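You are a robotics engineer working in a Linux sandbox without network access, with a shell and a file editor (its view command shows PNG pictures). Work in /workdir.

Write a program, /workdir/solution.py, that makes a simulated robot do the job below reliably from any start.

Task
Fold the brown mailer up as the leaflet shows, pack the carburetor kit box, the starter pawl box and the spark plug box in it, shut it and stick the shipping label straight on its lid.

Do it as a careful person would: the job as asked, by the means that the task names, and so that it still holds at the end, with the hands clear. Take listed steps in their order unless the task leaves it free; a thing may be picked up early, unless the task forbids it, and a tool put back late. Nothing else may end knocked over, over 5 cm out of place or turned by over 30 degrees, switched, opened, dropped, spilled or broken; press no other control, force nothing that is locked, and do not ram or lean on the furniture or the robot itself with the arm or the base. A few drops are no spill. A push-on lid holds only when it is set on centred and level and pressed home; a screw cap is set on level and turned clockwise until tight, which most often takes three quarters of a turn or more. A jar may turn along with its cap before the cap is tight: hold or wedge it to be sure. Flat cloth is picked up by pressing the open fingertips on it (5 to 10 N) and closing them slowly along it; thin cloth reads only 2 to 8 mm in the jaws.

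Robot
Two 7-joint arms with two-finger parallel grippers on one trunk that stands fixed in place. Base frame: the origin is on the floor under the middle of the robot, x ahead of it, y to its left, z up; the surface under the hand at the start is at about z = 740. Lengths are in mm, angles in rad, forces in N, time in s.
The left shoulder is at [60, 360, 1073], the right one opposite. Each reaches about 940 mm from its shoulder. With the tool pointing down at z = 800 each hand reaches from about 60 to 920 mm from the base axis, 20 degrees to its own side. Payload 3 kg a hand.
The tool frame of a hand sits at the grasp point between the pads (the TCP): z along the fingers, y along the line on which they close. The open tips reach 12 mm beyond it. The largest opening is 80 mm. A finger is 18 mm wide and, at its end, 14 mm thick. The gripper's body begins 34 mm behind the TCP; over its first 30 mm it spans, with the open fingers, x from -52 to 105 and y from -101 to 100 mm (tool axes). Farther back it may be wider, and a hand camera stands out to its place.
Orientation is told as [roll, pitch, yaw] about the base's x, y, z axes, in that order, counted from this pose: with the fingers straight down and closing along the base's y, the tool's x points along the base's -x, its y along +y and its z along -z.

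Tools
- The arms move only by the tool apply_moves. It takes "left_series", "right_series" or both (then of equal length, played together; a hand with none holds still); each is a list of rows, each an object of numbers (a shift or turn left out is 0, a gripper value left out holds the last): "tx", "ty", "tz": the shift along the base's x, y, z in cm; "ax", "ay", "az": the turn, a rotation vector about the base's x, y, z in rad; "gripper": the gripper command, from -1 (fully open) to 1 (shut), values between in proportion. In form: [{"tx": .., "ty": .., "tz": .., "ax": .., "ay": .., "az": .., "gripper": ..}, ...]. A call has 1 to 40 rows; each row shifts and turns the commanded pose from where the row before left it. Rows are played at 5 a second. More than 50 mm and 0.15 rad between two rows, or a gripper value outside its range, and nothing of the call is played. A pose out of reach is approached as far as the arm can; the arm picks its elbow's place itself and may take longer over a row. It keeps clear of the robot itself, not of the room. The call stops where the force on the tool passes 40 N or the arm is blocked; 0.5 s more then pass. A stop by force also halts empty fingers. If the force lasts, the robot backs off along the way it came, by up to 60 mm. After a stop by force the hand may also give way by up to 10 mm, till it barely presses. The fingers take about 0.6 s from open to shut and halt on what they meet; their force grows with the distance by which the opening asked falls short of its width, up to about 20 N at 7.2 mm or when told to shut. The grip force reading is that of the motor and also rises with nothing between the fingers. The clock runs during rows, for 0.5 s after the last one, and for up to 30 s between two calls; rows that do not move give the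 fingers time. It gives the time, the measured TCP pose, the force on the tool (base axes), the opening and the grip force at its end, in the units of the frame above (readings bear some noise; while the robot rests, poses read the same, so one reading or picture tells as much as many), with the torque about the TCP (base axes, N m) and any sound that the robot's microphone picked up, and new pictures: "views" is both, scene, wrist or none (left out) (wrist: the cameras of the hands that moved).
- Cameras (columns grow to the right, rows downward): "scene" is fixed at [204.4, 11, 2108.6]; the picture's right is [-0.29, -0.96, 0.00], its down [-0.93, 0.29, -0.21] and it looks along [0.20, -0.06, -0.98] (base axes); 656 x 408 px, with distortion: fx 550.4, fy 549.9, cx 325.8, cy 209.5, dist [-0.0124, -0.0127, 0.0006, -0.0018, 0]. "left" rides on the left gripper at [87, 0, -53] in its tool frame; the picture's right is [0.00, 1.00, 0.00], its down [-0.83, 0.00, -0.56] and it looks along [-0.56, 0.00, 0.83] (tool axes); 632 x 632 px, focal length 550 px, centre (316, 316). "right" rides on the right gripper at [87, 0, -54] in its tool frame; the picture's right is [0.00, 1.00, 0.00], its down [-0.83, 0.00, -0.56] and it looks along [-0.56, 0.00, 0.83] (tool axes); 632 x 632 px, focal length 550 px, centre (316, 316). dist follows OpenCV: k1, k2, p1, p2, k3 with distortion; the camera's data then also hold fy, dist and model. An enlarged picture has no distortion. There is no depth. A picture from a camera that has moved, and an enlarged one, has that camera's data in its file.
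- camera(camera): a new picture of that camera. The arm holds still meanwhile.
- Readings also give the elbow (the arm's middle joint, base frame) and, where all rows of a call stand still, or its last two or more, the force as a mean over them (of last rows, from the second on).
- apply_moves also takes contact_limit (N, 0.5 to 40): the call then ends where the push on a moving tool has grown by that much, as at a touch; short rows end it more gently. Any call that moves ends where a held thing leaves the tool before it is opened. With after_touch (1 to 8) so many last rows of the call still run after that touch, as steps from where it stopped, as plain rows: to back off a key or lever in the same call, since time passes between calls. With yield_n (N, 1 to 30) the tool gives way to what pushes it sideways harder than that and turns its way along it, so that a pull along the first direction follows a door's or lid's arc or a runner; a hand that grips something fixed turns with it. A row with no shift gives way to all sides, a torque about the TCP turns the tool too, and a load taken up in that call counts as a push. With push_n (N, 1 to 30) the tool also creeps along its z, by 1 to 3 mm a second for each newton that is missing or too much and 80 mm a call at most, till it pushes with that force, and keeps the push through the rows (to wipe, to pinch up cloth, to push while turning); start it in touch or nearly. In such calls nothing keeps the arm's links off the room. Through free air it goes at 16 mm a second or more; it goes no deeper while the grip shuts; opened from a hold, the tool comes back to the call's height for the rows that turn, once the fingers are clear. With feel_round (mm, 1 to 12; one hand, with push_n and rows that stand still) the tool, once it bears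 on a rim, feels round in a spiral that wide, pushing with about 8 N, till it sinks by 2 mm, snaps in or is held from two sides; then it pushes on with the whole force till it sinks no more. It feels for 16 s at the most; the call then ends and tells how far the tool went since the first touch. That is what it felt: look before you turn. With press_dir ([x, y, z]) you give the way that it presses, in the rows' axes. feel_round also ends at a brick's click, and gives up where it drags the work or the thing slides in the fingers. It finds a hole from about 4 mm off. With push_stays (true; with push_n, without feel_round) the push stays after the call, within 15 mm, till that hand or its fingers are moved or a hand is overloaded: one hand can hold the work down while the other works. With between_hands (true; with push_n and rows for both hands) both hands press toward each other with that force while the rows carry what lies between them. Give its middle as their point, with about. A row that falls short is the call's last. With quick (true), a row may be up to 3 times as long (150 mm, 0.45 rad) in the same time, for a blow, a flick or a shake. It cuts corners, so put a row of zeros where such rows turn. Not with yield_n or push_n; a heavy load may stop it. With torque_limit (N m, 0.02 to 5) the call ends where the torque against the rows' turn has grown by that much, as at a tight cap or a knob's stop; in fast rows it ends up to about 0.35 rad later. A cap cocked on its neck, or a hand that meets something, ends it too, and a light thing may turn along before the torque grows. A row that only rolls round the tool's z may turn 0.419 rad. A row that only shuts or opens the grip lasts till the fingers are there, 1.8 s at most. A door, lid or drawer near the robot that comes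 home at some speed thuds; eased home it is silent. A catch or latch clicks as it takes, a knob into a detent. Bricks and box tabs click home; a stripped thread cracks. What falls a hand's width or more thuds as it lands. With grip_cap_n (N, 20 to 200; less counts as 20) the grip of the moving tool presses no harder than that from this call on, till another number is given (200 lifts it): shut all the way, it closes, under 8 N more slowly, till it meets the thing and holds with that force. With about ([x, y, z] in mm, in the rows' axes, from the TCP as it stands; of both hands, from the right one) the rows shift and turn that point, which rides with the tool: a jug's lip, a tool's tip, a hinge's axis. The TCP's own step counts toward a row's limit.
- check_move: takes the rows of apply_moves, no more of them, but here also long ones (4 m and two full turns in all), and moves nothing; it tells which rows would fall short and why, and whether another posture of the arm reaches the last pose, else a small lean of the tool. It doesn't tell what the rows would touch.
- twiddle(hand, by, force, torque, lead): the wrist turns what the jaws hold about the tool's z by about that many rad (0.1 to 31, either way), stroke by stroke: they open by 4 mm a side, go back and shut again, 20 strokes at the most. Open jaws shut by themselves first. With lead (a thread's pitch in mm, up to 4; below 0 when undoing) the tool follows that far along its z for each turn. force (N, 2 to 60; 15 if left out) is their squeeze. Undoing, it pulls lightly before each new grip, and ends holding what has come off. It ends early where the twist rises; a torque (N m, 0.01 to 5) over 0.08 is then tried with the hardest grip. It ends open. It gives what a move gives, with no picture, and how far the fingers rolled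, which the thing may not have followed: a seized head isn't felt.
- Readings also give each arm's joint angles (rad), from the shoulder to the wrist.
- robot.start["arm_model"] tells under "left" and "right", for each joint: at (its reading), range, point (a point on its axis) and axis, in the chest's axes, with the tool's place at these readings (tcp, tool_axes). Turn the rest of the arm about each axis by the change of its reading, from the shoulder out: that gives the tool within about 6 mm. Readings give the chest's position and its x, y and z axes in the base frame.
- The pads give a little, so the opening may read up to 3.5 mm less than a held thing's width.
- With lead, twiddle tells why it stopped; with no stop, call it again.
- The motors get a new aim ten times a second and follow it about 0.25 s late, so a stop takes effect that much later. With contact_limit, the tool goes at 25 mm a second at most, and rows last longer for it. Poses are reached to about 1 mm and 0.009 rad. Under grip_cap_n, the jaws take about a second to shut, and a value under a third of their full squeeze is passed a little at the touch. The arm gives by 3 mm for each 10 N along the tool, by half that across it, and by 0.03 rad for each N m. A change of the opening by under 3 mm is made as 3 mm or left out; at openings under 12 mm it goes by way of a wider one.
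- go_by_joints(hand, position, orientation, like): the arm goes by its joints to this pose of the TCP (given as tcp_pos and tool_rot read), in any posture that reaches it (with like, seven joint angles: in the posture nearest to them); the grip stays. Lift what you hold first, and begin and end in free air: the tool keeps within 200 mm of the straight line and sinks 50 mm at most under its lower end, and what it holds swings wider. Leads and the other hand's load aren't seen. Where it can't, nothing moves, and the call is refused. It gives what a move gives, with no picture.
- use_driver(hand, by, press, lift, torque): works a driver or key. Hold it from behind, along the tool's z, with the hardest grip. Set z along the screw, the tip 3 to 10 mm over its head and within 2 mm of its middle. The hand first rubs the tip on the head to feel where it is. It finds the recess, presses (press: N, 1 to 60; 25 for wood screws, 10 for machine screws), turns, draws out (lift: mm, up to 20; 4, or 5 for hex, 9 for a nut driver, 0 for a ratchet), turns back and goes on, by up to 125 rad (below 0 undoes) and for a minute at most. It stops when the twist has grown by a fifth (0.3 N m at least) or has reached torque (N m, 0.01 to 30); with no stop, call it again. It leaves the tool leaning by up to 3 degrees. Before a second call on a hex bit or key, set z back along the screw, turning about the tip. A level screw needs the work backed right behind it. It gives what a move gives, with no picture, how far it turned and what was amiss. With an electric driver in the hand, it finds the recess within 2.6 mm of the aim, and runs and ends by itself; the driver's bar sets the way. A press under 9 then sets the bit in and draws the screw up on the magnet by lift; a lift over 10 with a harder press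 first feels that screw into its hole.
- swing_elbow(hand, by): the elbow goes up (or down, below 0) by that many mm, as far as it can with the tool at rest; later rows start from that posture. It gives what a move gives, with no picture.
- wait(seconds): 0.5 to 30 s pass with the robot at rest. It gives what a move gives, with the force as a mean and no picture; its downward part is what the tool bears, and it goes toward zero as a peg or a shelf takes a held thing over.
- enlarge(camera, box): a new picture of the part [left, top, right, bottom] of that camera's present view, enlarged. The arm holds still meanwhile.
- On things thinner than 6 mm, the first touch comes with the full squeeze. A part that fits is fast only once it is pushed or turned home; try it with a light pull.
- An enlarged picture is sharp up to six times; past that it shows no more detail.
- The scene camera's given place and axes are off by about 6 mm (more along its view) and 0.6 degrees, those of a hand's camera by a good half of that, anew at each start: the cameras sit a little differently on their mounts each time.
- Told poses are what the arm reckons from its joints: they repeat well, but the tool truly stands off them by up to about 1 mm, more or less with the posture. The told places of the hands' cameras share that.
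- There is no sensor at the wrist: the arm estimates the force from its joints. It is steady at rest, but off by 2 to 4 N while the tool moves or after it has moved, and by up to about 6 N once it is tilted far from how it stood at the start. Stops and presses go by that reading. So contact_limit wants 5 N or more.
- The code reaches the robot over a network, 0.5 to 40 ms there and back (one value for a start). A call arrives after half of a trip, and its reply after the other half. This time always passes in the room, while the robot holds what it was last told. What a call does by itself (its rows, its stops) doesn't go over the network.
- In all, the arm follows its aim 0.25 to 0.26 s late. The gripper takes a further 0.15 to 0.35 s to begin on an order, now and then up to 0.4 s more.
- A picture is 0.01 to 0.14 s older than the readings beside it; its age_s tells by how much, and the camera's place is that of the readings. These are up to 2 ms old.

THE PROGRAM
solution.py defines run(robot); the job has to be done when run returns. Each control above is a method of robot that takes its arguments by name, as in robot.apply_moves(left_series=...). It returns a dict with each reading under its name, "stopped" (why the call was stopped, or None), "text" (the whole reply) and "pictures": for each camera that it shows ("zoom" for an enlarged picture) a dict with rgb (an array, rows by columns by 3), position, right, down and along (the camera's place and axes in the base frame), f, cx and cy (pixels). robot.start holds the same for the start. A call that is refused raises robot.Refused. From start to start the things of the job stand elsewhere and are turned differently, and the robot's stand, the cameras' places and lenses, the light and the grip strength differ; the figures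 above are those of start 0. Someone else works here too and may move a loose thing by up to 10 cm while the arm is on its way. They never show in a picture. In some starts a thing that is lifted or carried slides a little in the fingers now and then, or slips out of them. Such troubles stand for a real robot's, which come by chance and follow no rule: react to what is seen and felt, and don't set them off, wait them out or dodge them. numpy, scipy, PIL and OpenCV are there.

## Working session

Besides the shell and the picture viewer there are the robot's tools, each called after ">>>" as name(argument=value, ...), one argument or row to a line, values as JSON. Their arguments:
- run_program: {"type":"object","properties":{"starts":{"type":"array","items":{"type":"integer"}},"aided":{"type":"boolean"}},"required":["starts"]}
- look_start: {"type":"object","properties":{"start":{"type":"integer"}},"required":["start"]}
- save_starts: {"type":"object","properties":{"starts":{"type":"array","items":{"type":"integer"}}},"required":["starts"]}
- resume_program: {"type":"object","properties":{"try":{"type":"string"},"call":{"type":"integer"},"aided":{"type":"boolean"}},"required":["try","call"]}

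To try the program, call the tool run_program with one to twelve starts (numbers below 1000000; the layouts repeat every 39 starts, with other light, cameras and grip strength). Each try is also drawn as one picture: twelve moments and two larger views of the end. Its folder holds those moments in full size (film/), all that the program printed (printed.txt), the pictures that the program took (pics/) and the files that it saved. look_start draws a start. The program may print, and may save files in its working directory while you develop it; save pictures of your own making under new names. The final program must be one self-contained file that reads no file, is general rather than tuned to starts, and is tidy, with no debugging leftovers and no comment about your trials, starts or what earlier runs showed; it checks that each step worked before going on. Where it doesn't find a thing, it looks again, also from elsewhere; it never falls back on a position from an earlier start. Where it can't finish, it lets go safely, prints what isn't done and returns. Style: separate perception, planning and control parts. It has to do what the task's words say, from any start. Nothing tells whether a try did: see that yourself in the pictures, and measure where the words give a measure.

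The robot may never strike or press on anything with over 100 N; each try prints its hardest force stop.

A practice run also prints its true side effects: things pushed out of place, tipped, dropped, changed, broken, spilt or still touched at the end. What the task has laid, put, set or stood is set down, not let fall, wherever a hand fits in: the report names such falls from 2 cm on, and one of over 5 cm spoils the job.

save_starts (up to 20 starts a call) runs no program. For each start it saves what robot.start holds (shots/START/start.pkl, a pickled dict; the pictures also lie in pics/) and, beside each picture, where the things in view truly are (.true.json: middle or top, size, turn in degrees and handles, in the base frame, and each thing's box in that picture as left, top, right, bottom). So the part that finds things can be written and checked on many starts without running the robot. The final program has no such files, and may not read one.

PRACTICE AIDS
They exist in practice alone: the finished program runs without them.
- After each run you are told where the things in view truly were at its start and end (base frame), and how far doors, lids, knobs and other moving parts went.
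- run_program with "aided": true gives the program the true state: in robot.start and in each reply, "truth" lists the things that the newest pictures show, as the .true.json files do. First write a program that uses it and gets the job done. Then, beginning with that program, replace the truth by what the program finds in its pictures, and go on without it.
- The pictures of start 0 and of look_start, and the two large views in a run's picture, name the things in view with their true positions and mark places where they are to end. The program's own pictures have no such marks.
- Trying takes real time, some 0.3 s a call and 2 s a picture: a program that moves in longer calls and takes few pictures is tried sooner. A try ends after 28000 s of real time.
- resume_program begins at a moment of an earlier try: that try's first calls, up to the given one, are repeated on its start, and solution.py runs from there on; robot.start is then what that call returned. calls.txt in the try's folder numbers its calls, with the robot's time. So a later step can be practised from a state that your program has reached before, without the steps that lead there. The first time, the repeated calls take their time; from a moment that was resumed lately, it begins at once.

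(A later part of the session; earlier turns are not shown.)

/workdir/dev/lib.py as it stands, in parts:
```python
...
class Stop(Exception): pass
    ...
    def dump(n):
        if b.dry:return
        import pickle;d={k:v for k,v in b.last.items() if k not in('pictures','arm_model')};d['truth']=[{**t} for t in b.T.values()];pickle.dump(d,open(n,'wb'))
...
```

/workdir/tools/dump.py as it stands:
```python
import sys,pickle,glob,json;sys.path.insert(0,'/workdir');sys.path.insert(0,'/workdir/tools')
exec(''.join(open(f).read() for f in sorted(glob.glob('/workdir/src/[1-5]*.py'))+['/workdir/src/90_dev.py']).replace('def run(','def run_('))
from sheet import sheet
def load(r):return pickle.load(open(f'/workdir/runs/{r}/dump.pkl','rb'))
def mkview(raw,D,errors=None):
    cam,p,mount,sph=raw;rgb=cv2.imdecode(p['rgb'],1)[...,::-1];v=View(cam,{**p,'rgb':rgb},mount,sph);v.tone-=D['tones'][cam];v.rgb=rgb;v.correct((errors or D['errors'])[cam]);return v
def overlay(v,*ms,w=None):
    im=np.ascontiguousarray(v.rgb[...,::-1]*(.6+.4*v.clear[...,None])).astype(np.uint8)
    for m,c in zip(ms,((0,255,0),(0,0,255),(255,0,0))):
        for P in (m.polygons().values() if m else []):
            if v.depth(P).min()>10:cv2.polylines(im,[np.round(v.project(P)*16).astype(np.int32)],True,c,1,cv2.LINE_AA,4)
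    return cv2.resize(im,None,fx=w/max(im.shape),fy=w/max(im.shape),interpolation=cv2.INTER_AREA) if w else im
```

View /workdir/runs/077_start48/film.png

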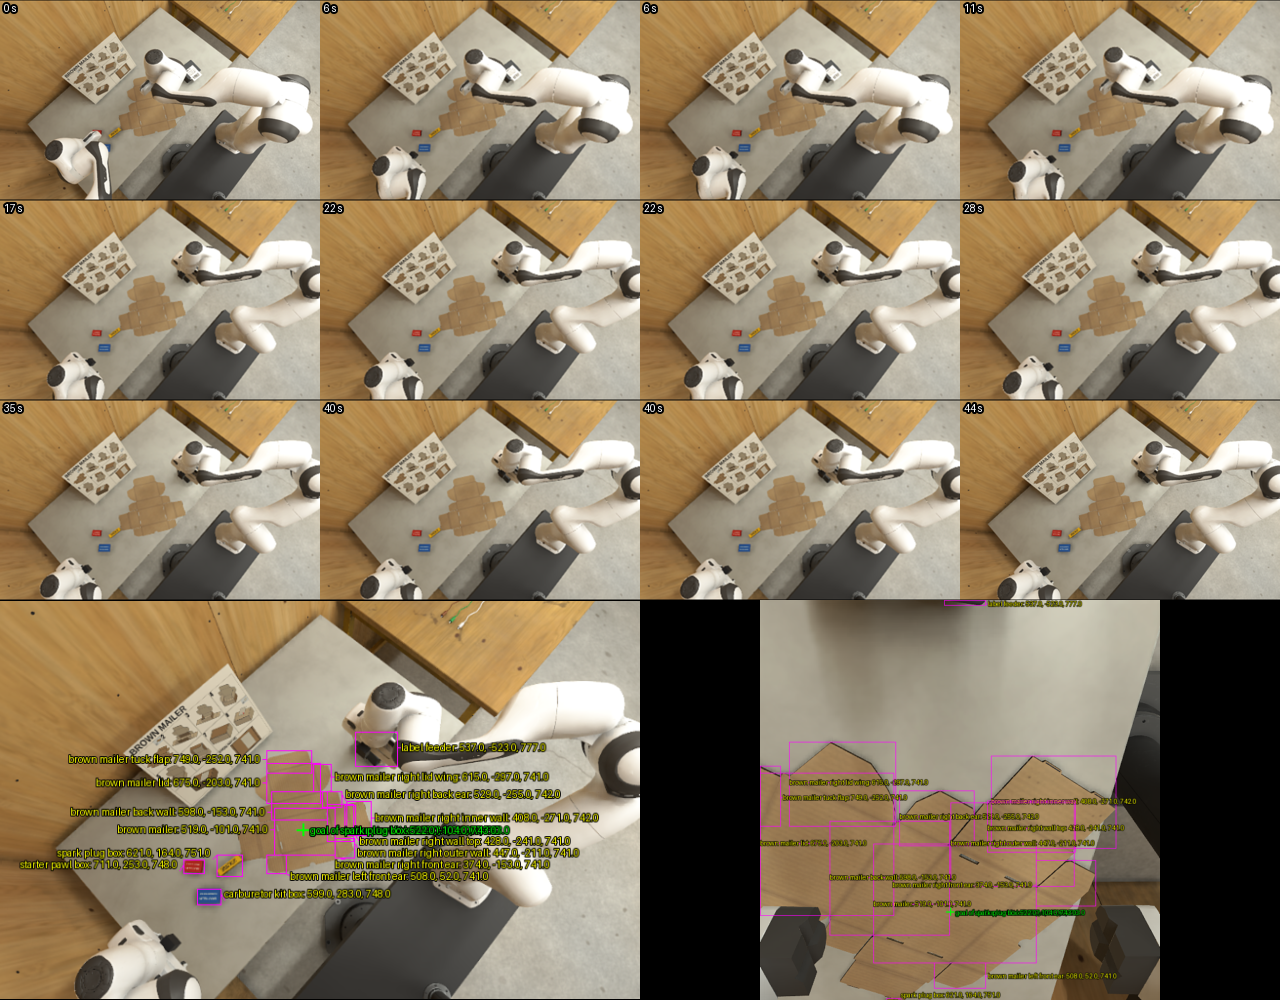

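```bash
cd /workdir; ls shots/9 shots/9/*; python3 - <<'E'
import pickle,numpy as np
np.set_printoptions(precision=2,suppress=True,linewidth=250)
for r,lo,hi in (('077_start48',0,10),('077_start60',0,10)):
    D=pickle.load(open(f'runs/{r}/dump.pkl','rb'))
    for t in D['trace']:
        if lo<=t['n']<=hi and 'left_elbow' in t: print(r,t['n'],t['call'],t['at'][:1],np.array(t['left_tcp_pos']),np.array(t['left_elbow']),np.array(t['left_joint angles']),t['notes'])
E
```

```text
shots/9/start.pkl

shots/9:
pics
start.pkl

shots/9/pics:
000_left.json
000_left.png
000_left.true.json
000_right.json
000_right.png
000_right.true.json
000_scene.json
000_scene.png
000_scene.true.json
077_start48 0 start [] [ 602.7  273.8 1009.9] [ 164.   344.9 1382. ] [ 0.09  0.07  0.07  2.14 -0.01  0.92  0.17] []
077_start48 1 go_by_joints ['survey:1884'] [546.2 317.8 952.9] [ 167.9  525.1 1333. ] [-1.42  0.6   1.55  2.32 -0.72  1.01 -0.86] ['STOP stopped (left hand): the arm was blocked; the commanded pose is now the measured one']
077_start48 2 apply_moves ['let_go:1833'] [546.6 317.9 952.9] [ 167.9  525.1 1333. ] [-1.42  0.6   1.55  2.32 -0.72  1.01 -0.86] []
077_start48 3 apply_moves ['let_go:1833'] [546.6 317.9 952.9] [ 167.9  525.1 1333. ] [-1.42  0.6   1.55  2.32 -0.72  1.01 -0.86] []
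077_start48 4 apply_moves ['withdraw:1840'] [546.8 318.9 967.9] [ 162.2  524.9 1335.9] [-1.46  0.6   1.6   2.31 -0.7   1.04 -0.87] []
077_start48 5 go_by_joints ['withdraw:1844'] [536.8 334.1 969.6] [ 145.9  525.1 1341. ] [-1.55  0.58  1.66  2.35 -0.69  1.03 -0.94] ['STOP stopped (left hand): the arm was blocked (forearm on something outside); the commanded pose is now the measured one']
077_start48 6 apply_moves ['withdraw:1840'] [536.7 333.8 969.8] [ 146.1  525.9 1341. ] [-1.55  0.58  1.66  2.35 -0.69  1.03 -0.94] []
077_start48 7 go_by_joints ['withdraw:1844'] [536.9 333.8 969.6] [ 145.9  525.  1341.1] [-1.55  0.58  1.66  2.35 -0.69  1.03 -0.94] []
077_start48 8 go_by_joints ['survey:1884'] [529.4 343.7 971.3] [ 133.   524.1 1346.1] [-1.62  0.56  1.7   2.38 -0.67  1.01 -1.  ] ['STOP stopped (left hand): the arm was blocked (forearm on something outside); the commanded pose is now the measured one']
077_start48 9 apply_moves ['let_go:1833'] [529.4 343.7 971.4] [ 133.   524.1 1346.1] [-1.62  0.56  1.7   2.38 -0.67  1.01 -1.  ] []
077_start48 10 apply_moves ['let_go:1833'] [529.4 343.7 971.4] [ 133.   524.1 1346.1] [-1.62  0.56  1.7   2.38 -0.67  1.01 -1.  ] []
077_start60 0 start [] [ 532.9  277.  1082.4] [  74.  352. 1399.] [ 0.08 -0.21  0.09  2.28  0.02  1.07  0.16] []
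077_start60 1 go_by_joints ['survey:1884'] [521.1 344.  947.7] [ 147.9  538.8 1332.1] [-1.54  0.62  1.62  2.38 -0.76  1.06 -0.9 ] ['STOP stopped (left hand): the arm was blocked (forearm on something outside); the commanded pose is now the measured one']
077_start60 2 apply_moves ['let_go:1833'] [521.  344.  948.2] [ 147.   539.1 1331.9] [-1.54  0.62  1.62  2.38 -0.76  1.06 -0.9 ] []
077_start60 3 apply_moves ['let_go:1833'] [521.  344.  948.2] [ 147.   539.1 1331.9] [-1.54  0.62  1.62  2.38 -0.76  1.06 -0.9 ] []
077_start60 4 apply_moves ['withdraw:1840'] [521.3 344.1 950.7] [ 146.2  539.1 1332.1] [-1.55  0.62  1.63  2.38 -0.75  1.07 -0.9 ] ['STOP stopped in row 2 (left hand): the arm was blocked; the commanded pose is now the measured one']
077_start60 5 apply_moves ['withdraw:1840'] [521.3 344.1 950.7] [ 146.2  539.1 1332.1] [-1.55  0.62  1.63  2.38 -0.75  1.07 -0.9 ] []
077_start60 6 go_by_joints ['withdraw:1844'] [521.3 343.8 950.8] [ 146.9  537.9 1332. ] [-1.55  0.62  1.63  2.38 -0.75  1.07 -0.9 ] []
077_start60 7 go_by_joints ['survey:1884'] [520.8 344.  951.9] [ 145.9  538.1 1333. ] [-1.55  0.62  1.64  2.38 -0.75  1.07 -0.9 ] ['STOP stopped (left hand): the arm was blocked (forearm on something outside); the commanded pose is now the measured one']
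077_start60 8 apply_moves ['let_go:1833'] [520.8 344.1 951.9] [ 145.9  538.1 1333. ] [-1.55  0.62  1.64  2.38 -0.75  1.07 -0.9 ] []
077_start60 9 apply_moves ['let_go:1833'] [520.8 344.1 951.9] [ 145.9  538.1 1333. ] [-1.55  0.62  1.64  2.38 -0.75  1.07 -0.9 ] []
077_start60 10 apply_moves ['withdraw:1840'] [520.9 344.2 951.9] [ 145.9  538.1 1333. ] [-1.55  0.62  1.64  2.38 -0.75  1.07 -0.9 ] []
```

```bash
cd /workdir; cat src/20_perception.py; python3 - <<'E'
import cv2,numpy as np
ims=[]
for s in range(39):
    im=cv2.imread(f'shots/{s}/pics/000_scene.png'); im=cv2.resize(im,(400,250),interpolation=cv2.INTER_AREA); cv2.putText(im,str(s),(5,25),0,0.9,(0,0,255),2); ims.append(im)
ims.append(ims[0]*0)
for k in range(2):
    cv2.imwrite(f'v/sheet{k}.png',np.vstack([np.hstack(ims[k*20+r*4:k*20+r*4+4]) for r in range(5)]))
E
```

```text
# ======================================================================================
# Perception
# ======================================================================================

CARD_WARMTH = 0.44                       # log(red / blue) of the card, over that of the grey table


def robot_spheres(arms):
    """Spheres (x, y, z, radius) that cover both arms."""
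    spheres = []
    for hand in HANDS:
        pose = arms.pose(hand)
        tool = [(0, side * (pose.width / 2 + out), z, radius) for side in (-1, 1)
                for out, z, radius in ((7, 6, 14), (7, -8, 15), (12, -24, 19))]
        tool += [(0, y, z, 29) for y in range(-88, 89, 22) for z in (-52, -85)]
        tool += [(x, 0, -70, 28) for x in (-36, 45, 90)] + [(0, 0, z, 54) for z in range(-135, -270, -40)]
        spheres += [(*pose.p + pose.axes @ sphere[:3], sphere[3]) for sphere in tool]
        joints = arms.kinematics[hand].forward(arms.joints(hand))[2]
        links = [joints[0] - 330 * Z, joints[0], joints[3], joints[4], pose.drawn_back(215).p]
        for start, end in zip(links, links[1:]):
            spheres += [(*point, 95) for point in np.linspace(start, end, 7)]
    return np.array(spheres)


class View:
    """A picture with its camera. `mount` holds the axes in which the camera's error is constant."""

    def __init__(self, camera, picture, mount, spheres):
        self.camera, self.mount = camera, mount
        self.told = (np.array(picture["position"]),
                     np.array([picture["right"], picture["down"], picture["along"]]))
        self.position, self.axes = self.told
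        self.focal = vec(picture["f"], picture.get("fy", picture["f"]))
        self.centre = vec(picture["cx"], picture["cy"]) - 0.5
        self.distortion = picture.get("dist")
        self.tone = np.log(cv2.GaussianBlur(picture["rgb"].astype(np.float32), (0, 0), 0.7) + 4)
        self.clear = np.ones(self.tone.shape[:2], np.float32)
        depths = self.depth(spheres[:, :3])
        for pixel, depth, radius in zip(self.project(spheres[:, :3]), depths, spheres[:, 3]):
            if depth > 1.2 * radius and abs(pixel).max() < 4000:
                size = radius * self.focal[0] / np.sqrt(depth ** 2 - radius ** 2)
                cv2.circle(self.clear, tuple(map(int, pixel)), int(size), 0, -1)

    def correct(self, error):
        """Shift the camera by error[:3] and turn it by error[3:]."""
        turn = Rotation.from_rotvec(self.mount @ np.radians(error[3:])).as_matrix()
        self.position, self.axes = self.told[0] + self.mount @ error[:3], self.told[1] @ turn.T

    def depth(self, points):
        return (points - self.position) @ self.axes[2]

    def project(self, points):
        local = (points - self.position) @ self.axes.T
        plane = local[..., :2] / np.maximum(local[..., 2:], 1)
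        if self.distortion is not None:
            k1, k2, p1, p2, k3 = self.distortion
            square = np.minimum((plane ** 2).sum(-1, keepdims=True), 2)
            plane = (plane * (1 + square * (k1 + square * (k2 + square * k3)))
                     + 2 * plane * (plane @ (p2, p1))[..., None] + square * (p2, p1))
        return self.centre + self.focal * plane

    def ground(self, pixels, height):
        """Where the rays through the pixels meet a level plane."""
        rays = np.insert((pixels - self.centre) / self.focal, 2, 1, -1) @ self.axes
        return self.position + rays * (height - self.position[2]) / np.minimum(rays[..., 2:], -1e-3)

    @staticmethod
    def sample(image, pixels):
        return cv2.remap(image, pixels.astype(np.float32), None, cv2.INTER_LINEAR)

    def from_above(self, image, xs, ys, height=TABLE):
        """The image as a map of a level plane; rows go along x and columns along y."""
        return self.sample(image, self.project(np.stack(np.broadcast_arrays(xs[:, None], ys, height), -1)))

    def card(self):
        """1 where the picture has the card's colour; 0 for grey things and for stronger colours."""
        warmth = (self.tone[..., 0] - self.tone[..., 2]) / CARD_WARMTH
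        return np.clip(np.minimum(warmth, 2 * (2.4 - warmth)), 0, 1)


def table_tone(view):
    """The log colour of the table in this view: the least warm of the large bright areas."""
    xs, ys = np.arange(330, 800, 5.0), np.arange(-540, 540, 5.0)
    tones = view.from_above(view.tone, xs, ys)[view.from_above(view.clear, xs, ys) > 0.9]
    tones = tones[tones[:, 1] > 4.4]
    if len(tones) < 100:
        return vec(5.15, 5.1, 5.03)
    warmth = tones[:, 0] - tones[:, 2]
    return np.median(tones[abs(warmth - np.percentile(warmth, 10)) < 0.15], 0)


def best_match(evidence, template, xs, ys, yaws):
    """The (x, y, yaw, score) at which weighted polygons lie best on a map of evidence."""
    cell = xs[1] - xs[0]
    half = int(max(np.linalg.norm(outline, axis=1).max() for outline, _ in template) / cell) + 1
    padded = cv2.copyMakeBorder(evidence, half, half, half, half, cv2.BORDER_CONSTANT, value=0)
    matches = []
    for yaw in yaws:
        kernel = np.zeros((2 * half + 1, 2 * half + 1), np.float32)
        for outline, weight in template:
            corners = Frame((0, 0), yaw).outline(outline)[:, ::-1] / cell + half
            cv2.fillConvexPoly(kernel, np.round(corners * 16).astype(np.int32), weight, shift=4)
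        _, score, _, (column, row) = cv2.minMaxLoc(cv2.matchTemplate(padded, kernel, cv2.TM_CCORR))
        matches.append((xs[row], ys[column], yaw, score / abs(kernel).sum()))
    return max(matches, key=lambda match: match[3])


def merged_map(views, images, xs, ys, height=TABLE):
    """The mean from above of one image per view, over the views in which each spot is in sight."""
    total = sum(view.from_above(image * view.clear, xs, ys, height) for view, image in zip(views, images))
    return total / np.maximum(sum(view.from_above(view.clear, xs, ys, height) for view in views), 1)


def find_blank(views):
    """The flat blank, wherever it lies, to within a few mm; None if it is not in sight."""
    xs, ys = np.arange(100, 1000, 5.0), np.arange(-560, 560, 5.0)
    evidence = merged_map(views, [2 * view.card - 1 for view in views], xs, ys)
    centre = vec(0, 60)
    template = [((panel.outline - centre) * 1.1, -0.5) for panel in PANELS.values()]
    template += [(panel.outline - centre, 1) for panel in PANELS.values()]
    yaw = best_match(evidence, template, xs, ys, range(-180, 180, 8))[2]
    x, y, yaw, score = best_match(evidence, template, xs, ys, range(yaw - 6, yaw + 7, 2))
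    return Mailer.flat(*Frame((x, y), yaw).point(*-centre)[:2], yaw) if score > 0.35 else None


def find_table_edge(views):
    """The x of the table's front edge: the farthest straight step that the cameras agree on."""
    xs, ys = np.arange(205, 520, 2.0), np.arange(-560, 560, 4.0)
    lengths = {}
    for view in views:
        usable = view.from_above(view.clear * (view.card < 0.5), xs, ys) > 0.9
        tone = view.from_above(view.tone, xs, ys)
        steps = np.clip(tone[3:] - tone[:-3], -0.08, 0.08) * (usable[3:] & usable[:-3])[..., None]
        strength = np.maximum(np.linalg.norm(cv2.blur(steps, (15, 1)), axis=2) - 0.03, 0).sum(1)
        lengths.setdefault(view.camera, []).append(cv2.dilate(strength[:, None], np.ones((3, 1)))[:, 0])
    support = np.sum([np.sqrt(np.max(found, 0)) for found in lengths.values()], 0)
    last = np.flatnonzero(support > 0.7 * support.max())[-1]
    first = max(last - 6, 0)
    return float(xs[first + np.argmax(support[first:last + 1])] + 4)
```

View /workdir/v/sheet0.png

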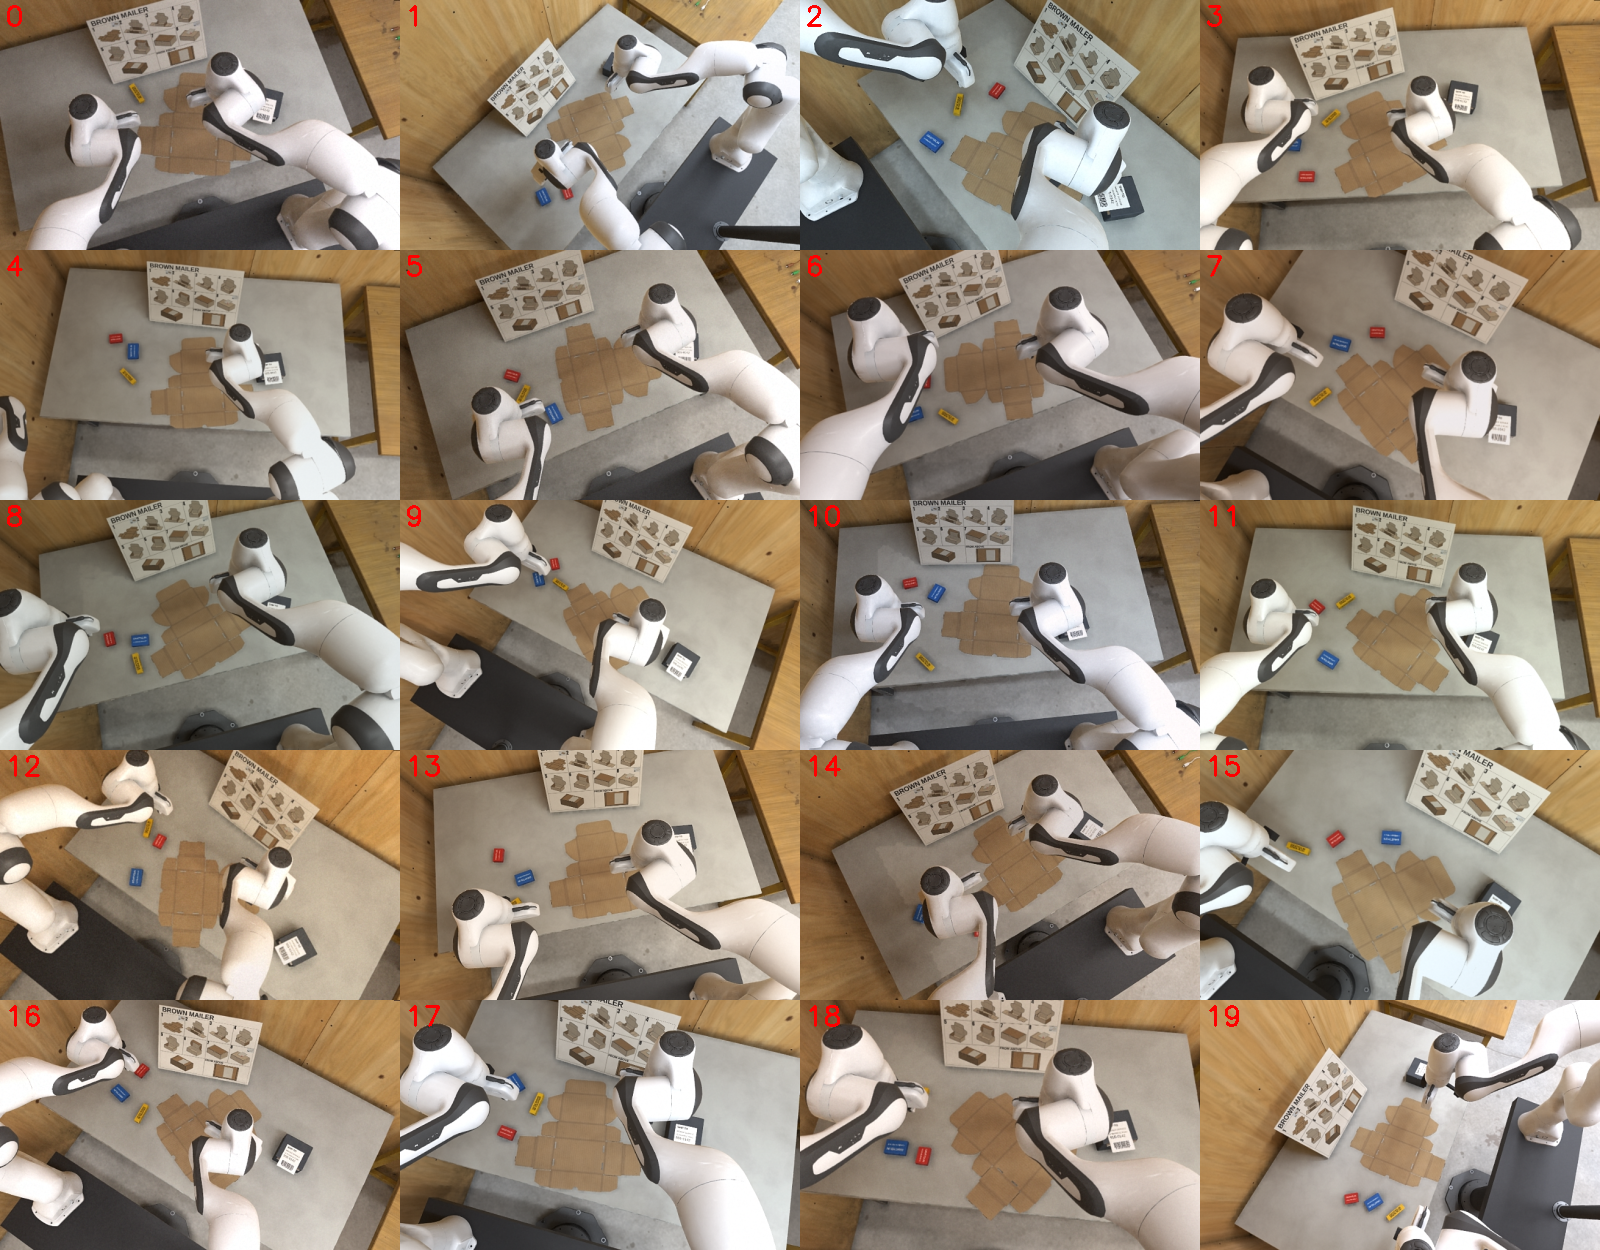

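View /workdir/v/sheet1.png

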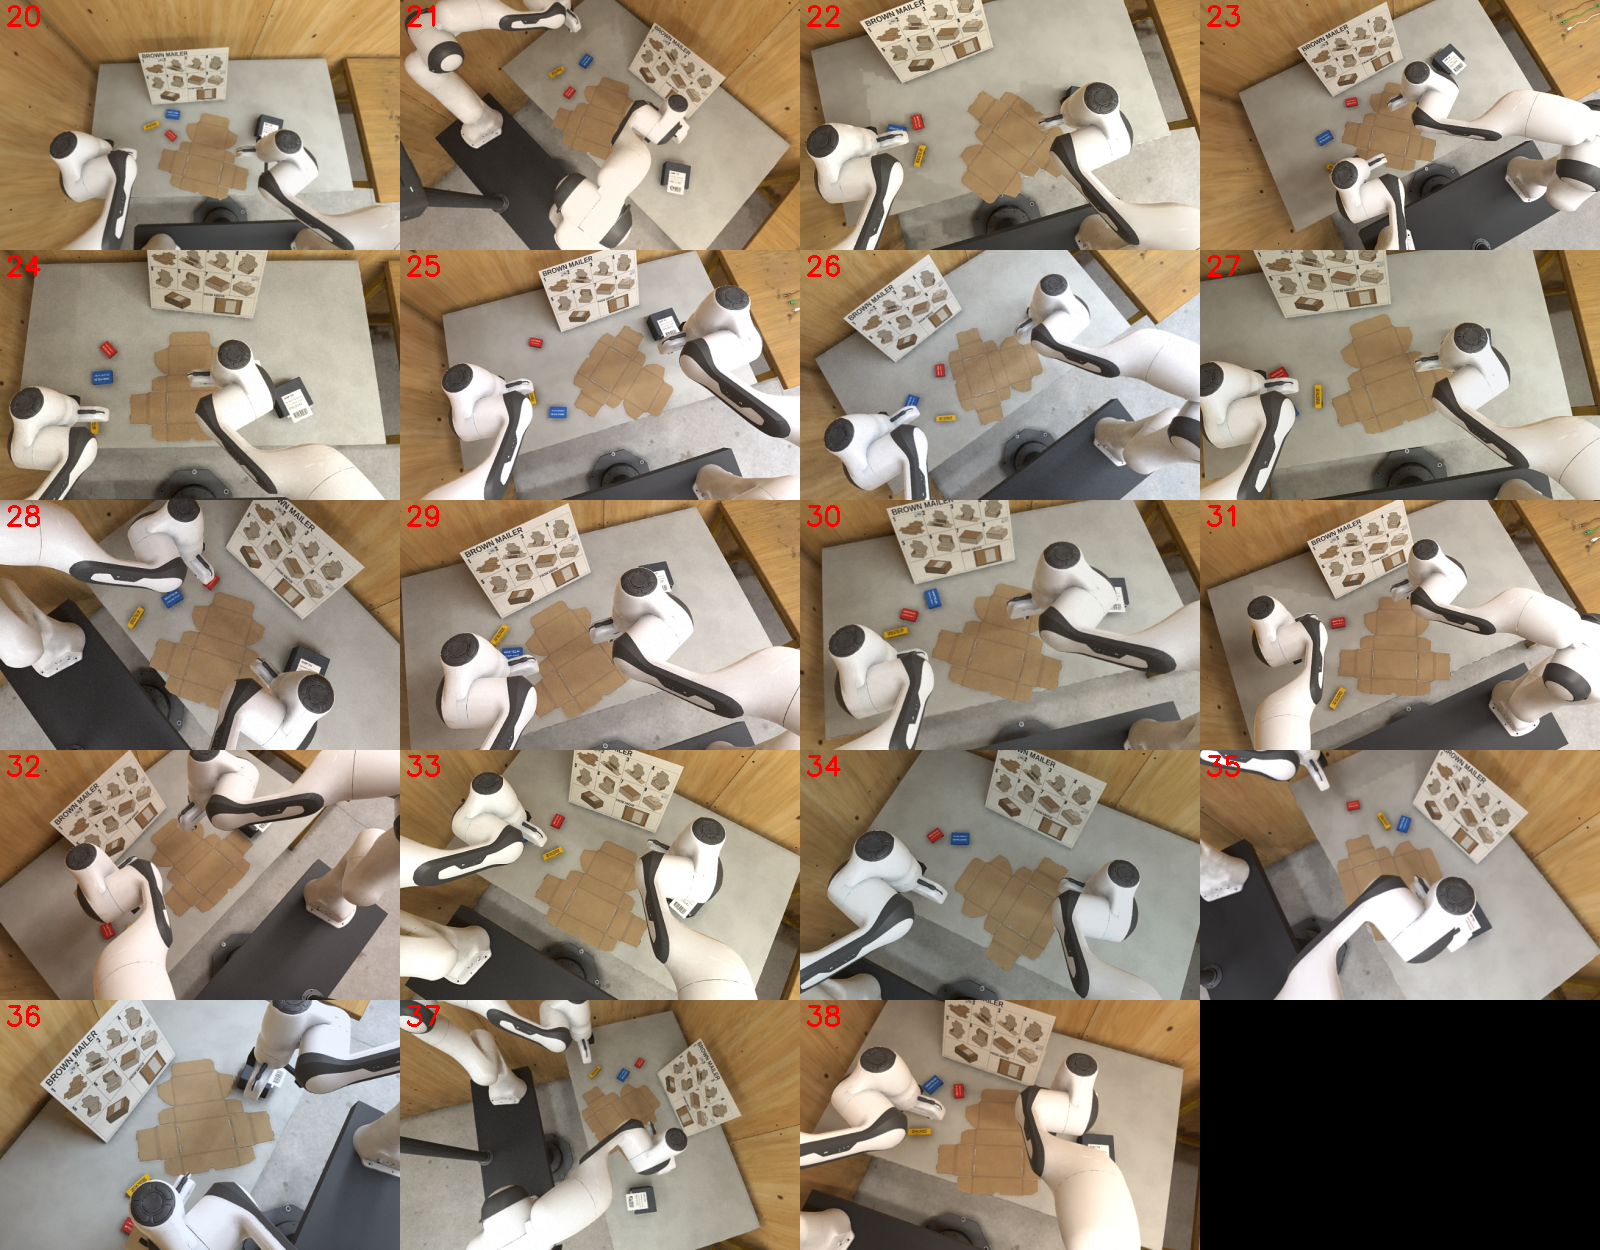

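```bash
cd /workdir; python3 - <<'E'
import json,glob
names=set()
for s in range(39):
    for f in glob.glob(f'shots/{s}/pics/*.true.json'):
        d=json.load(open(f))
        for t in (d if isinstance(d,list) else d.get('things',d)):
            names.add(t['name'])
print(names)
E
cat dev/dry2.py; ls dev tools; cat dev/show.py
```

```text
{'carburetor kit box', 'brown mailer', 'brown mailer left lid wing', 'starter pawl box', 'brown mailer right inner wall', 'brown mailer lid', 'brown mailer right outer wall', 'brown mailer left front ear', 'brown mailer right lid wing', 'brown mailer left inner wall', 'brown mailer right front ear', 'label feeder', 'brown mailer front wall', 'brown mailer left back ear', 'spark plug box', 'brown mailer tuck flap', 'brown mailer left outer wall', 'brown mailer right wall top', 'brown mailer left wall top', 'leaflet', 'brown mailer inside', 'brown mailer right back ear', 'shipping label', 'brown mailer back wall'}
"""kinematic dry run: python3 dev/dry2.py layouts [from to]"""
import sys,pickle,json,types,collections,numpy as np
sys.path.insert(0,'/workdir')
src=''.join(open(f).read() for f in sorted(__import__('glob').glob('/workdir/src/[1-5]*.py')))
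S=types.ModuleType('sol');exec(compile(src,'sol','exec'),S.__dict__);globals().update({k:v for k,v in S.__dict__.items() if k[0]!='_'})
np.set_printoptions(precision=1,suppress=True,linewidth=200)
EDGE=json.load(open('/workdir/tools/edges.json'))
def parts(w):
    P={'body':((-20,-102,-108),(20,102,-34)),'cam':((72,-20,-83),(108,20,-50)),'stalk':((20,-10,-95),(72,10,-70)),'blk':((-52,-17,-84),(-20,17,-46)),'l7':((-42,-42,-260),(42,42,-108)),
       'f+':((-9,w/2,-8),(9,w/2+13.3,12.2)),'f-':((-9,-w/2-13.3,-8),(9,-w/2,12.2)),'u+':((-10,w/2+2,-34),(10,w/2+23,-14)),'u-':((-10,-w/2-23,-34),(10,-w/2-2,-14))}
    return list(P),np.array([v[0] for v in P.values()],float),np.array([v[1] for v in P.values()],float)
def cloud(lo,hi,d=14): return np.stack(np.meshgrid(*[np.linspace(a,b,int((b-a)/d)+2) for a,b in zip(lo,hi)]),-1).reshape(-1,3)
def boxd(pts,lo,hi):
    q=np.maximum(lo[:,None]-pts,pts-hi[:,None]);return np.linalg.norm(np.maximum(q,0),axis=2)+np.minimum(q.max(2),0)
PC={k:(lambda g,p:g[polygon_distance(*g.T,p.outline)<1])(cloud(p.outline.min(0).tolist()+[0],p.outline.max(0).tolist()+[0],12)[::2,:2],p) for k,p in PANELS.items()}
def links(K,q):
    c,C,P,Ax=K.forward(q);a=Ax[5]*K.side
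    L=[(P[3],P[3]*.45+P[4]*.55,62),(P[3]*.45+P[4]*.55+a*45,P[4]+a*70,45),(P[4],P[4]+a*60,52),(P[4],c-C[:,2]*215,50),(c-C[:,2]*155,c-C[:,2]*245,48)]
    return np.concatenate([np.c_[np.linspace(a,b,6),[r]*6] for a,b,r in L])
class Fake:
    class Refused(Exception):pass
    def __init__(s,n):
        st=pickle.load(open(f'/workdir/shots/{n}/start.pkl','rb'));st.update(text='',stopped=None);s.lay=n;s.start=st;s.s=dict(st);s.t=0;s.n=0
        s.K={h:Kinematics(st['arm_model'][h],h,vec(*st['chest position'])) for h in HANDS};s.q={h:vec(*st[h+'_joint angles']) for h in HANDS}
        s.K['left'].low[1]=s.K['right'].low[1]=-1.73
        s.P={h:(vec(*st[h+'_tcp_pos']),Rotation.from_euler('xyz',st[h+'_tool_rot']).as_matrix()@FINGERS_DOWN) for h in HANDS}
        s.T={}
        for c in('scene','left','right'):s.T.update({t['name']:t for t in json.load(open(f'/workdir/shots/{n}/pics/000_{c}.true.json'))['things']})
        s.edge=EDGE[str(n)];t=s.T['shipping label'];s.label=Frame(t['centre'],t['yaw'],height=815)
        s.feeder=cloud((-60,-28,-75),(60,92,0),15)@s.label.axes.T+s.label.origin;s.worst={};s.card=None
        s.leaf=np.array([(s.edge+490+z*.3,y,740+z) for y in range(-250,251,25) for z in range(0,266,22)])
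    def where(s):
        f=sys._getframe(2);L=[]
        while f:
            if f.f_code.co_filename=='sol' and isinstance(f.f_locals.get('self'),Workplace):L.append(f'{f.f_code.co_name}:{f.f_lineno-L0}')
            f=f.f_back
        return f'{s.step}.'+'<'.join(L[:2])
    def note(s,k,v,lim):
        if v<lim:k=(s.at,k);s.worst[k]=min(s.worst.get(k,1e9),v)
    def check(s,P,q,moving,free):
        J=s.job
        if J.mailer and s.card is not J.mailer:
            s.card=J.mailer;pl=J.mailer.placements();s.pts=np.concatenate([PC[k]@R[:,:2].T+t for k,(R,t) in pl.items()]);s.names=[k for k in pl for _ in PC[k]]
        Kk={h:links(s.K[h],q[h]) for h in HANDS};H={h:parts(s.s[h+'_grip_width']) for h in HANDS}
        a,b=Kk.values();s.note('arms',(np.linalg.norm(a[:,None,:3]-b[:,:3],axis=2)-a[:,3:]-b[:,3]).min(),20)
        for h in HANDS:
            o=OTHER[h];N,lo,hi=H[h];loc=lambda X_:(X_-P[h][0])@P[h][1]
            d=boxd(loc(Kk[o][:,:3]),lo[:4],hi[:4])-Kk[o][:,3];s.note(h[0]+' hand/arm',d.min(),25)
            if h not in moving:continue
            m=np.minimum(q[h]-s.K[h].low,s.K[h].high-q[h]);s.note(f'{h[0]} j{m.argmin()+1}',m.min()*100,10);s.note(h[0]+' j2neg',q[h][1]*100,0)
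            if np.linalg.norm(P[h][0]-P[o][0])<330:
                pts=np.concatenate([cloud(l,u,22) for l,u in zip(*H[o][1:])])@P[o][1].T+P[o][0];d=boxd(loc(pts),lo,hi).min(1);s.note(f'{h[0]} {N[d.argmin()]}/hand',d.min(),15)
            V=np.array([list(itertools.product(*zip(l,u))) for l,u in zip(lo,hi)])@P[h][1].T+P[h][0];z=np.where(V[...,0]>s.edge,V[...,2],999).min(1)[:9 if free else 5];s.note(f'{h[0]} {N[z.argmin()]}/table',z.min()-740,6)
            s.note(h[0]+' arm/table',(Kk[h][:,2]-Kk[h][:,3]).min()-740,20)
            for name,pts,k,lim in(('feeder',s.feeder,9 if 'label' not in s.at else 5,10),('leaflet',s.leaf,9,10)):
                d=boxd(loc(pts),lo[:k],hi[:k]).min(1);s.note(f'{h[0]} {N[d.argmin()]}/{name}',d.min(),lim)
            if s.card and (free or '-c' in sys.argv):
                k=9 if free else 5;d=boxd(loc(s.pts),lo[:k],hi[:k]);i,j=np.unravel_index(d.argmin(),d.shape);s.note(f'{h[0]} {N[i]}/{s.names[j]}',d.min(),10 if free else 3)
                d=np.linalg.norm(Kk[h][:,None,:3]-s.pts[::3],axis=2)-Kk[h][:,3:];s.note(f'{h[0]} arm/card',d.min(),5)
            for n,B in J.boxes.items():
                if np.linalg.norm(P[h][0][:2]-B[:2])<200 and not('pick_box' in s.at or 'pack' in s.at or 'park' in s.at):
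                    d=boxd(loc(B.corners),lo,hi).min(1);s.note(f'{h[0]} {N[d.argmin()]}/box',d.min(),10)
    def reply(s):
        for h in HANDS:s.s.update({h+'_tcp_pos':s.P[h][0].tolist(),h+'_tool_rot':Rotation.from_matrix(s.P[h][1]@FINGERS_DOWN).as_euler('xyz').tolist(),h+'_joint angles':s.q[h].tolist()})
        s.n+=1;return dict(s.s)
    def solve(s,h,q):
        p,R=s.P[h];pose=types.SimpleNamespace(p=p,axes=R);q=np.clip(s.K[h].reach(q,pose,3),s.K[h].low,s.K[h].high);e=np.linalg.norm(s.K[h].forward(q)[0]-p);s.note(h[0]+' reach',-e,-2.5);return q
    def apply_moves(s,left_series=None,right_series=None,**kw):
        R={h:r for h,r in(('left',left_series),('right',right_series)) if r};s.at=s.where();n=len(next(iter(R.values())));s.t+=n*.2+.5;assert n<=40
        for i in range(n):
            moved=False
            for h,rows in R.items():
                r=rows[i];d=vec(r['tx'],r['ty'],r['tz'])*10;a=vec(r['ax'],r['ay'],r['az']);assert np.linalg.norm(d)<=50 and np.linalg.norm(a)<=.15,(s.at,d,a)
                s.P[h]=(s.P[h][0]+d,Rotation.from_rotvec(a).as_matrix()@s.P[h][1]);s.s[h+'_grip_width']=round(40*(1-r['gripper']),1)
                if abs(np.r_[d,a]).max()>1e-6:s.q[h]=s.solve(h,s.q[h]);moved=True
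                s.s[h+'_wrist_force']=[0,0,kw.get('push_n',0)]
            if moved and (i%2 or i==n-1):s.check(s.P,s.q,R,False)
        return s.reply()
    def go_by_joints(s,hand,position,orientation,like):
        h=hand;s.at=s.where()+'T';q0=s.q[h];s.P[h]=(vec(*position),Rotation.from_euler('xyz',orientation).as_matrix()@FINGERS_DOWN);s.q[h]=s.solve(h,vec(*like));D=abs(s.q[h]-q0).max();s.t+=.6+D*1.4;s.s[h+'_wrist_force']=[0,0,0]
        for t in np.linspace(0,1,int(D/.12)+2)[1:]:
            q=q0+(s.q[h]-q0)*t;s.check({**s.P,h:s.K[h].forward(q)[:2]},{**s.q,h:q},[h],True)
        return s.reply()
    def wait(s,seconds):s.t+=seconds;return s.reply()
class Blind:
    def __getattr__(s,k):return lambda *a,**k:None
class Dry(Job):
    def __init__(s,r):
        super().__init__(r);s.r=r;r.job=s;s.eyes=Blind();real=s.arms.width
        def width(h):
            f=sys._getframe(1);n=f.f_code.co_name
            return {'pinch':2.9,'pinch_flap':2.9,'roll_side':9.1,'lock_side':9.1,'pick_label':.4}.get(n) or (f.f_locals['box'].size[1] if 'box' in f.f_locals else real(h))
        s.arms.width=width
    def survey(s):
        T=s.r.T;t=T['brown mailer'];s.mailer=Mailer.flat(*t['centre'][:2],t['yaw']);s.edge=s.r.edge;s.label=s.r.label
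        s.boxes={k:Box(*T[k]['centre'][:2],T[k]['yaw'],BOX_SIZES[k]) if k in T else Box(s.edge+300,480,0,BOX_SIZES[k]) for k in BOX_SIZES}
        for h in HANDS:s.arms.unfold(h,rest_pose(h))
    def look(s,worked=None,*a,**k):s.views=[None];s.mailer=s.mailer.folded(worked or {})
    def search(s,finder,views,hand):
        L=sys._getframe(1).f_locals;return s.boxes[L['name']] if 'name' in L else s.label
    def confirm(s):pass
    def draw_box(s,h,n):b=s.boxes[n];super().draw_box(h,n);print('draw',s.r.lay,s.r.step,n[:5],vec(*b[:3]),vec(*s.boxes[n][:2])-b[:2],round(overreach(h,b,s.edge)),round(crowding(h,b,s.other_boxes(n),s.mailer)))
    def set_down(s,*a):super().set_down(*a);s.done=True
S.find_box=lambda *a:None
S.print_map=lambda *a:None
S.find_print=lambda *a,**k:None if 'offset' in sys._getframe(1).f_locals else vec(0,0,0)
S.box_in_mailer=lambda *a:'box' in sys._getframe(1).f_locals
L0=src[:src.index('ENDS = {')].count('\n')-6
def one(n):
    r=Fake(n);j=Dry(r);err=''
    for i,(name,f,_) in enumerate(j.steps()[:TO]):
        r.step=i
        try:f()
        except Failed as e:err=f'{name}: {e}';break
        if i<FROM:r.worst={}
    return n,r.worst,err,r.t,r.n,tuple(j.places or ())
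a=[x for x in sys.argv[1:] if x[0]!='-'];FROM,TO=(int(a[1]),int(a[2])) if len(a)>1 else (0,99)
if __name__=='__main__':
    import multiprocessing as mp
    A=collections.defaultdict(list)
    for n,w,err,t,c,pl in mp.Pool(2).imap(one,range(39) if a[0]=='all' else map(int,a[0].split(','))):
        if err or a[0]!='all':print(n,f'{t:.0f}s {c} calls',np.array(pl).ravel(),err)
        for k,v in w.items():A[k].append((round(v),n))
    G=collections.defaultdict(list)
    for (at,k),v in A.items():v.sort();G[at].append(f'{k} '+','.join(f'{x}@{n}' for x,n in v[:2])+(f'(x{len(v)})' if len(v)>2 else ''))
    for at,v in sorted(G.items(),key=lambda a:int(a[0].split('.')[0])):print(at,'|',' ; '.join(v[:5]))
dev:
back.py
close.py
com.py
dry.py
dry2.py
e1.py
e2.py
e3.py
ears.py
f1.py
front.py
geo.py
job.py
label.py
lib.py
lib_old.py
rob.py
show.py
side.py
trk.py
tune.py

tools:
all.sh
dump.py
ed.py
edge.py
edges.json
logs.sh
pic.py
sheet.py
state.py
tab.py
tb.py
top.py
top2.py
tr.py
"""python3 dev/show.py run:look ... -> v/show.png (green true, red tracked); -c card image; -n no overlay"""
import sys;sys.path.insert(0,'/workdir/tools')
from dump import *
rows=[];C={}
for a in sys.argv[1:]:
    if a[0]=='-':continue
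    r,i=a.split(':');D=C.get(r) or C.setdefault(r,load(r));L=D['looks'][int(i)];views=[mkview(v,D,L['errors']) for v in L['views']][-3:]
    s=real_track(views,Mailer(*L['expected']),Job.steps(Job.__new__(Job))[L['step']].creases if L['by']=='look_again' else [k for k in L['worked'] if k!='tuck flap' or L['step']>15]);t=L['true'] and Mailer(*L['true'])
    print(a,L['step'],L['by'],'\n exp ',describe(Mailer(*L['expected'])),'\n true',t and describe(t),'\n seen',s and describe(s))
    row=np.zeros((560,560*3,3),np.uint8)
    for k,v in enumerate(views):
        if '-c' in sys.argv:v.rgb=np.repeat(v.card[...,None]*255,3,2)
        im=overlay(v,*(() if '-n' in sys.argv else (t,s)),w=560);row[:im.shape[0],560*k:560*k+im.shape[1]]=im
    rows.append(row)
cv2.imwrite('/workdir/v/show.png',np.concatenate(rows))
```

```bash
cd /workdir; python3 - <<'E'
import pickle,glob,numpy as np
np.set_printoptions(precision=2,suppress=True,linewidth=250)
for r in sorted(glob.glob('runs/07[0-7]_*')):
    try:D=pickle.load(open(f'{r}/dump.pkl','rb'))
    except Exception: continue
    T=[t for t in D['trace'] if 'left_elbow' in t]
    m=max(T,key=lambda t:t['left_elbow'][1])
    print(r,int(r.split('start')[1])%39,D['edge'],np.array(m['left_elbow']),m['at'][:2],[ (t['n'],t['at'][:2],np.array(t['left_elbow']),np.array(t['left_tcp_pos'])) for t in T if any('outside' in n or 'arm was blocked' in n for n in t['notes'])][:1])
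E
```

```text
runs/070_start14 14 253.0 [ 163.9  619.9 1241. ] ['fold_ear:1847'] []
runs/070_start19 19 405.0 [ 218.   582.  1253.1] ['go_round:1526', 'withdraw:1606'] []
runs/070_start2 2 305.0 [ 156.9  616.9 1248.8] ['set_down:1572', 'set_on_table:1582'] []
runs/070_start20 20 301.0 [ 139.8  637.1 1226. ] ['press:1530', 'fold_ear:1849'] []
runs/070_start23 23 303.0 [ 164.2  616.1 1247. ] ['fold_ear:1847'] []
runs/070_start24 24 355.0 [ 148.9  626.9 1238.9] ['fold_ear:1847'] []
runs/070_start25 25 403.0 [  91.1  583.  1309. ] ['view_from:1501', 'survey:1653'] []
runs/070_start27 27 303.0 [ 105.   629.1 1253. ] ['go_round:1526', 'withdraw:1606'] []
runs/070_start32 32 305.0 [ 174.9  610.  1248.9] ['set_down:1572', 'set_on_table:1582'] []
runs/070_start34 34 405.0 [ 217.9  584.  1250.1] ['go_round:1526', 'withdraw:1606'] []
runs/070_start35 35 453.0 [  91.8  580.1 1313. ] ['view_from:1501', 'survey:1653'] []
runs/070_start7 7 403.0 [ 200.1  595.1 1250.8] ['set_down:1572', 'set_on_table:1582'] []
runs/071_start14 14 253.0 [ 156.9  621.1 1244.1] ['fold_ear:2001'] []
runs/071_start19 19 405.0 [ 100.   628.9 1253.9] ['go_round:1669', 'find_box_again:1863'] []
runs/071_start2 2 305.0 [  86.1  625.  1261. ] ['go_round:1669', 'find_box_again:1863'] []
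runs/071_start20 20 301.0 [ 136.   637.1 1229.2] ['fold_ear:2001'] []
runs/071_start23 23 303.0 [   5.9  643.  1227.2] ['go_round:1669', 'find_box_again:1863'] []
runs/071_start24 24 355.0 [ 145.   628.1 1239.3] ['fold_ear:2001'] []
runs/071_start25 25 405.0 [  78.  607. 1286.] ['go_round:1669', 'withdraw:1758'] []
runs/071_start27 27 305.0 [  59.   631.2 1256. ] ['go_round:1669', 'find_box_again:1863'] []
runs/071_start32 32 303.0 [ 167.9  619.  1240.8] ['press:1673', 'fold_ear:2003'] []
runs/071_start34 34 405.0 [ 191.   605.9 1242.8] ['pick_box:1889', 'pack:1910'] []
runs/071_start35 35 453.0 [  80.9  624.  1264. ] ['go_round:1669', 'find_box_again:1863'] []
runs/071_start7 7 403.0 [ 186.  610. 1241.] ['fold_ear:2001'] []
runs/072_start14 14 253.0 [ 179.9  555.9 1305.1] [] []
runs/073_start14 14 253.0 [ 158.9  621.9 1242. ] ['press:1755', 'fold_ear:2082'] []
runs/073_start25 25 405.0 [ 203.   601.9 1239. ] ['fold_ear:2080'] []
runs/073_start32 32 305.0 [ 153.9  623.  1243.1] ['fold_ear:2080'] []
runs/073_start7 7 403.0 [ 185.9  609.1 1241.8] ['fold_ear:2080'] []
runs/077_start39 0 305.0 [ 147.1  629.2 1237. ] ['fold_ear:2085'] []
runs/077_start40 1 353.0 [  48.9  628.  1260.2] ['go_round:1753', 'find_box_again:1947'] []
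runs/077_start44 5 355.0 [ 204.   598.9 1242.9] ['fold_ear:2085'] [(407, ['go_round:1753', 'pack:1996'], array([ 148.1,  597. , 1279.7]), array([463.5, 294.5, 865.7]))]
runs/077_start48 9 None [ 104.8  526.9 1350. ] ['withdraw:1840', 'back_off:1853'] [(1, ['survey:1884'], array([ 167.9,  525.1, 1333. ]), array([546.2, 317.8, 952.9]))]
runs/077_start49 10 353.0 [ 142.2  628.  1241.1] ['fold_ear:2085'] []
runs/077_start50 11 403.0 [ 177.1  614.1 1242. ] ['fold_ear:2085'] []
runs/077_start55 16 305.0 [  66.9  624.  1265.1] ['go_round:1753', 'find_box_again:1947'] []
runs/077_start60 21 None [ 143.   539.2 1334.1] ['withdraw:1840', 'back_off:1853'] [(1, ['survey:1884'], array([ 147.9,  538.8, 1332.1]), array([521.1, 344. , 947.7]))]
runs/077_start67 28 247.0 [  61.  594. 1301.] ['go_round:1753', 'find_box_again:1947'] []
runs/077_start70 31 253.0 [  63.9  593.1 1302.1] ['go_round:1753', 'find_box_again:1947'] [(68, ['back_off:1853'], array([ 148. ,  360.1, 1386.9]), array([340.3, 283.4, 806.6]))]
runs/077_start76 37 405.0 [ 116.1  616.  1267.2] ['go_round:1753', 'find_box_again:1947'] []
runs/077_start77 38 355.0 [ 151.   599.3 1277.2] ['go_round:1753', 'find_box_again:1947'] [(391, ['go_round:1753', 'pack:1996'], array([ 160. ,  598.1, 1272.9]), array([445.1, 260.8, 862.3]))]
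```

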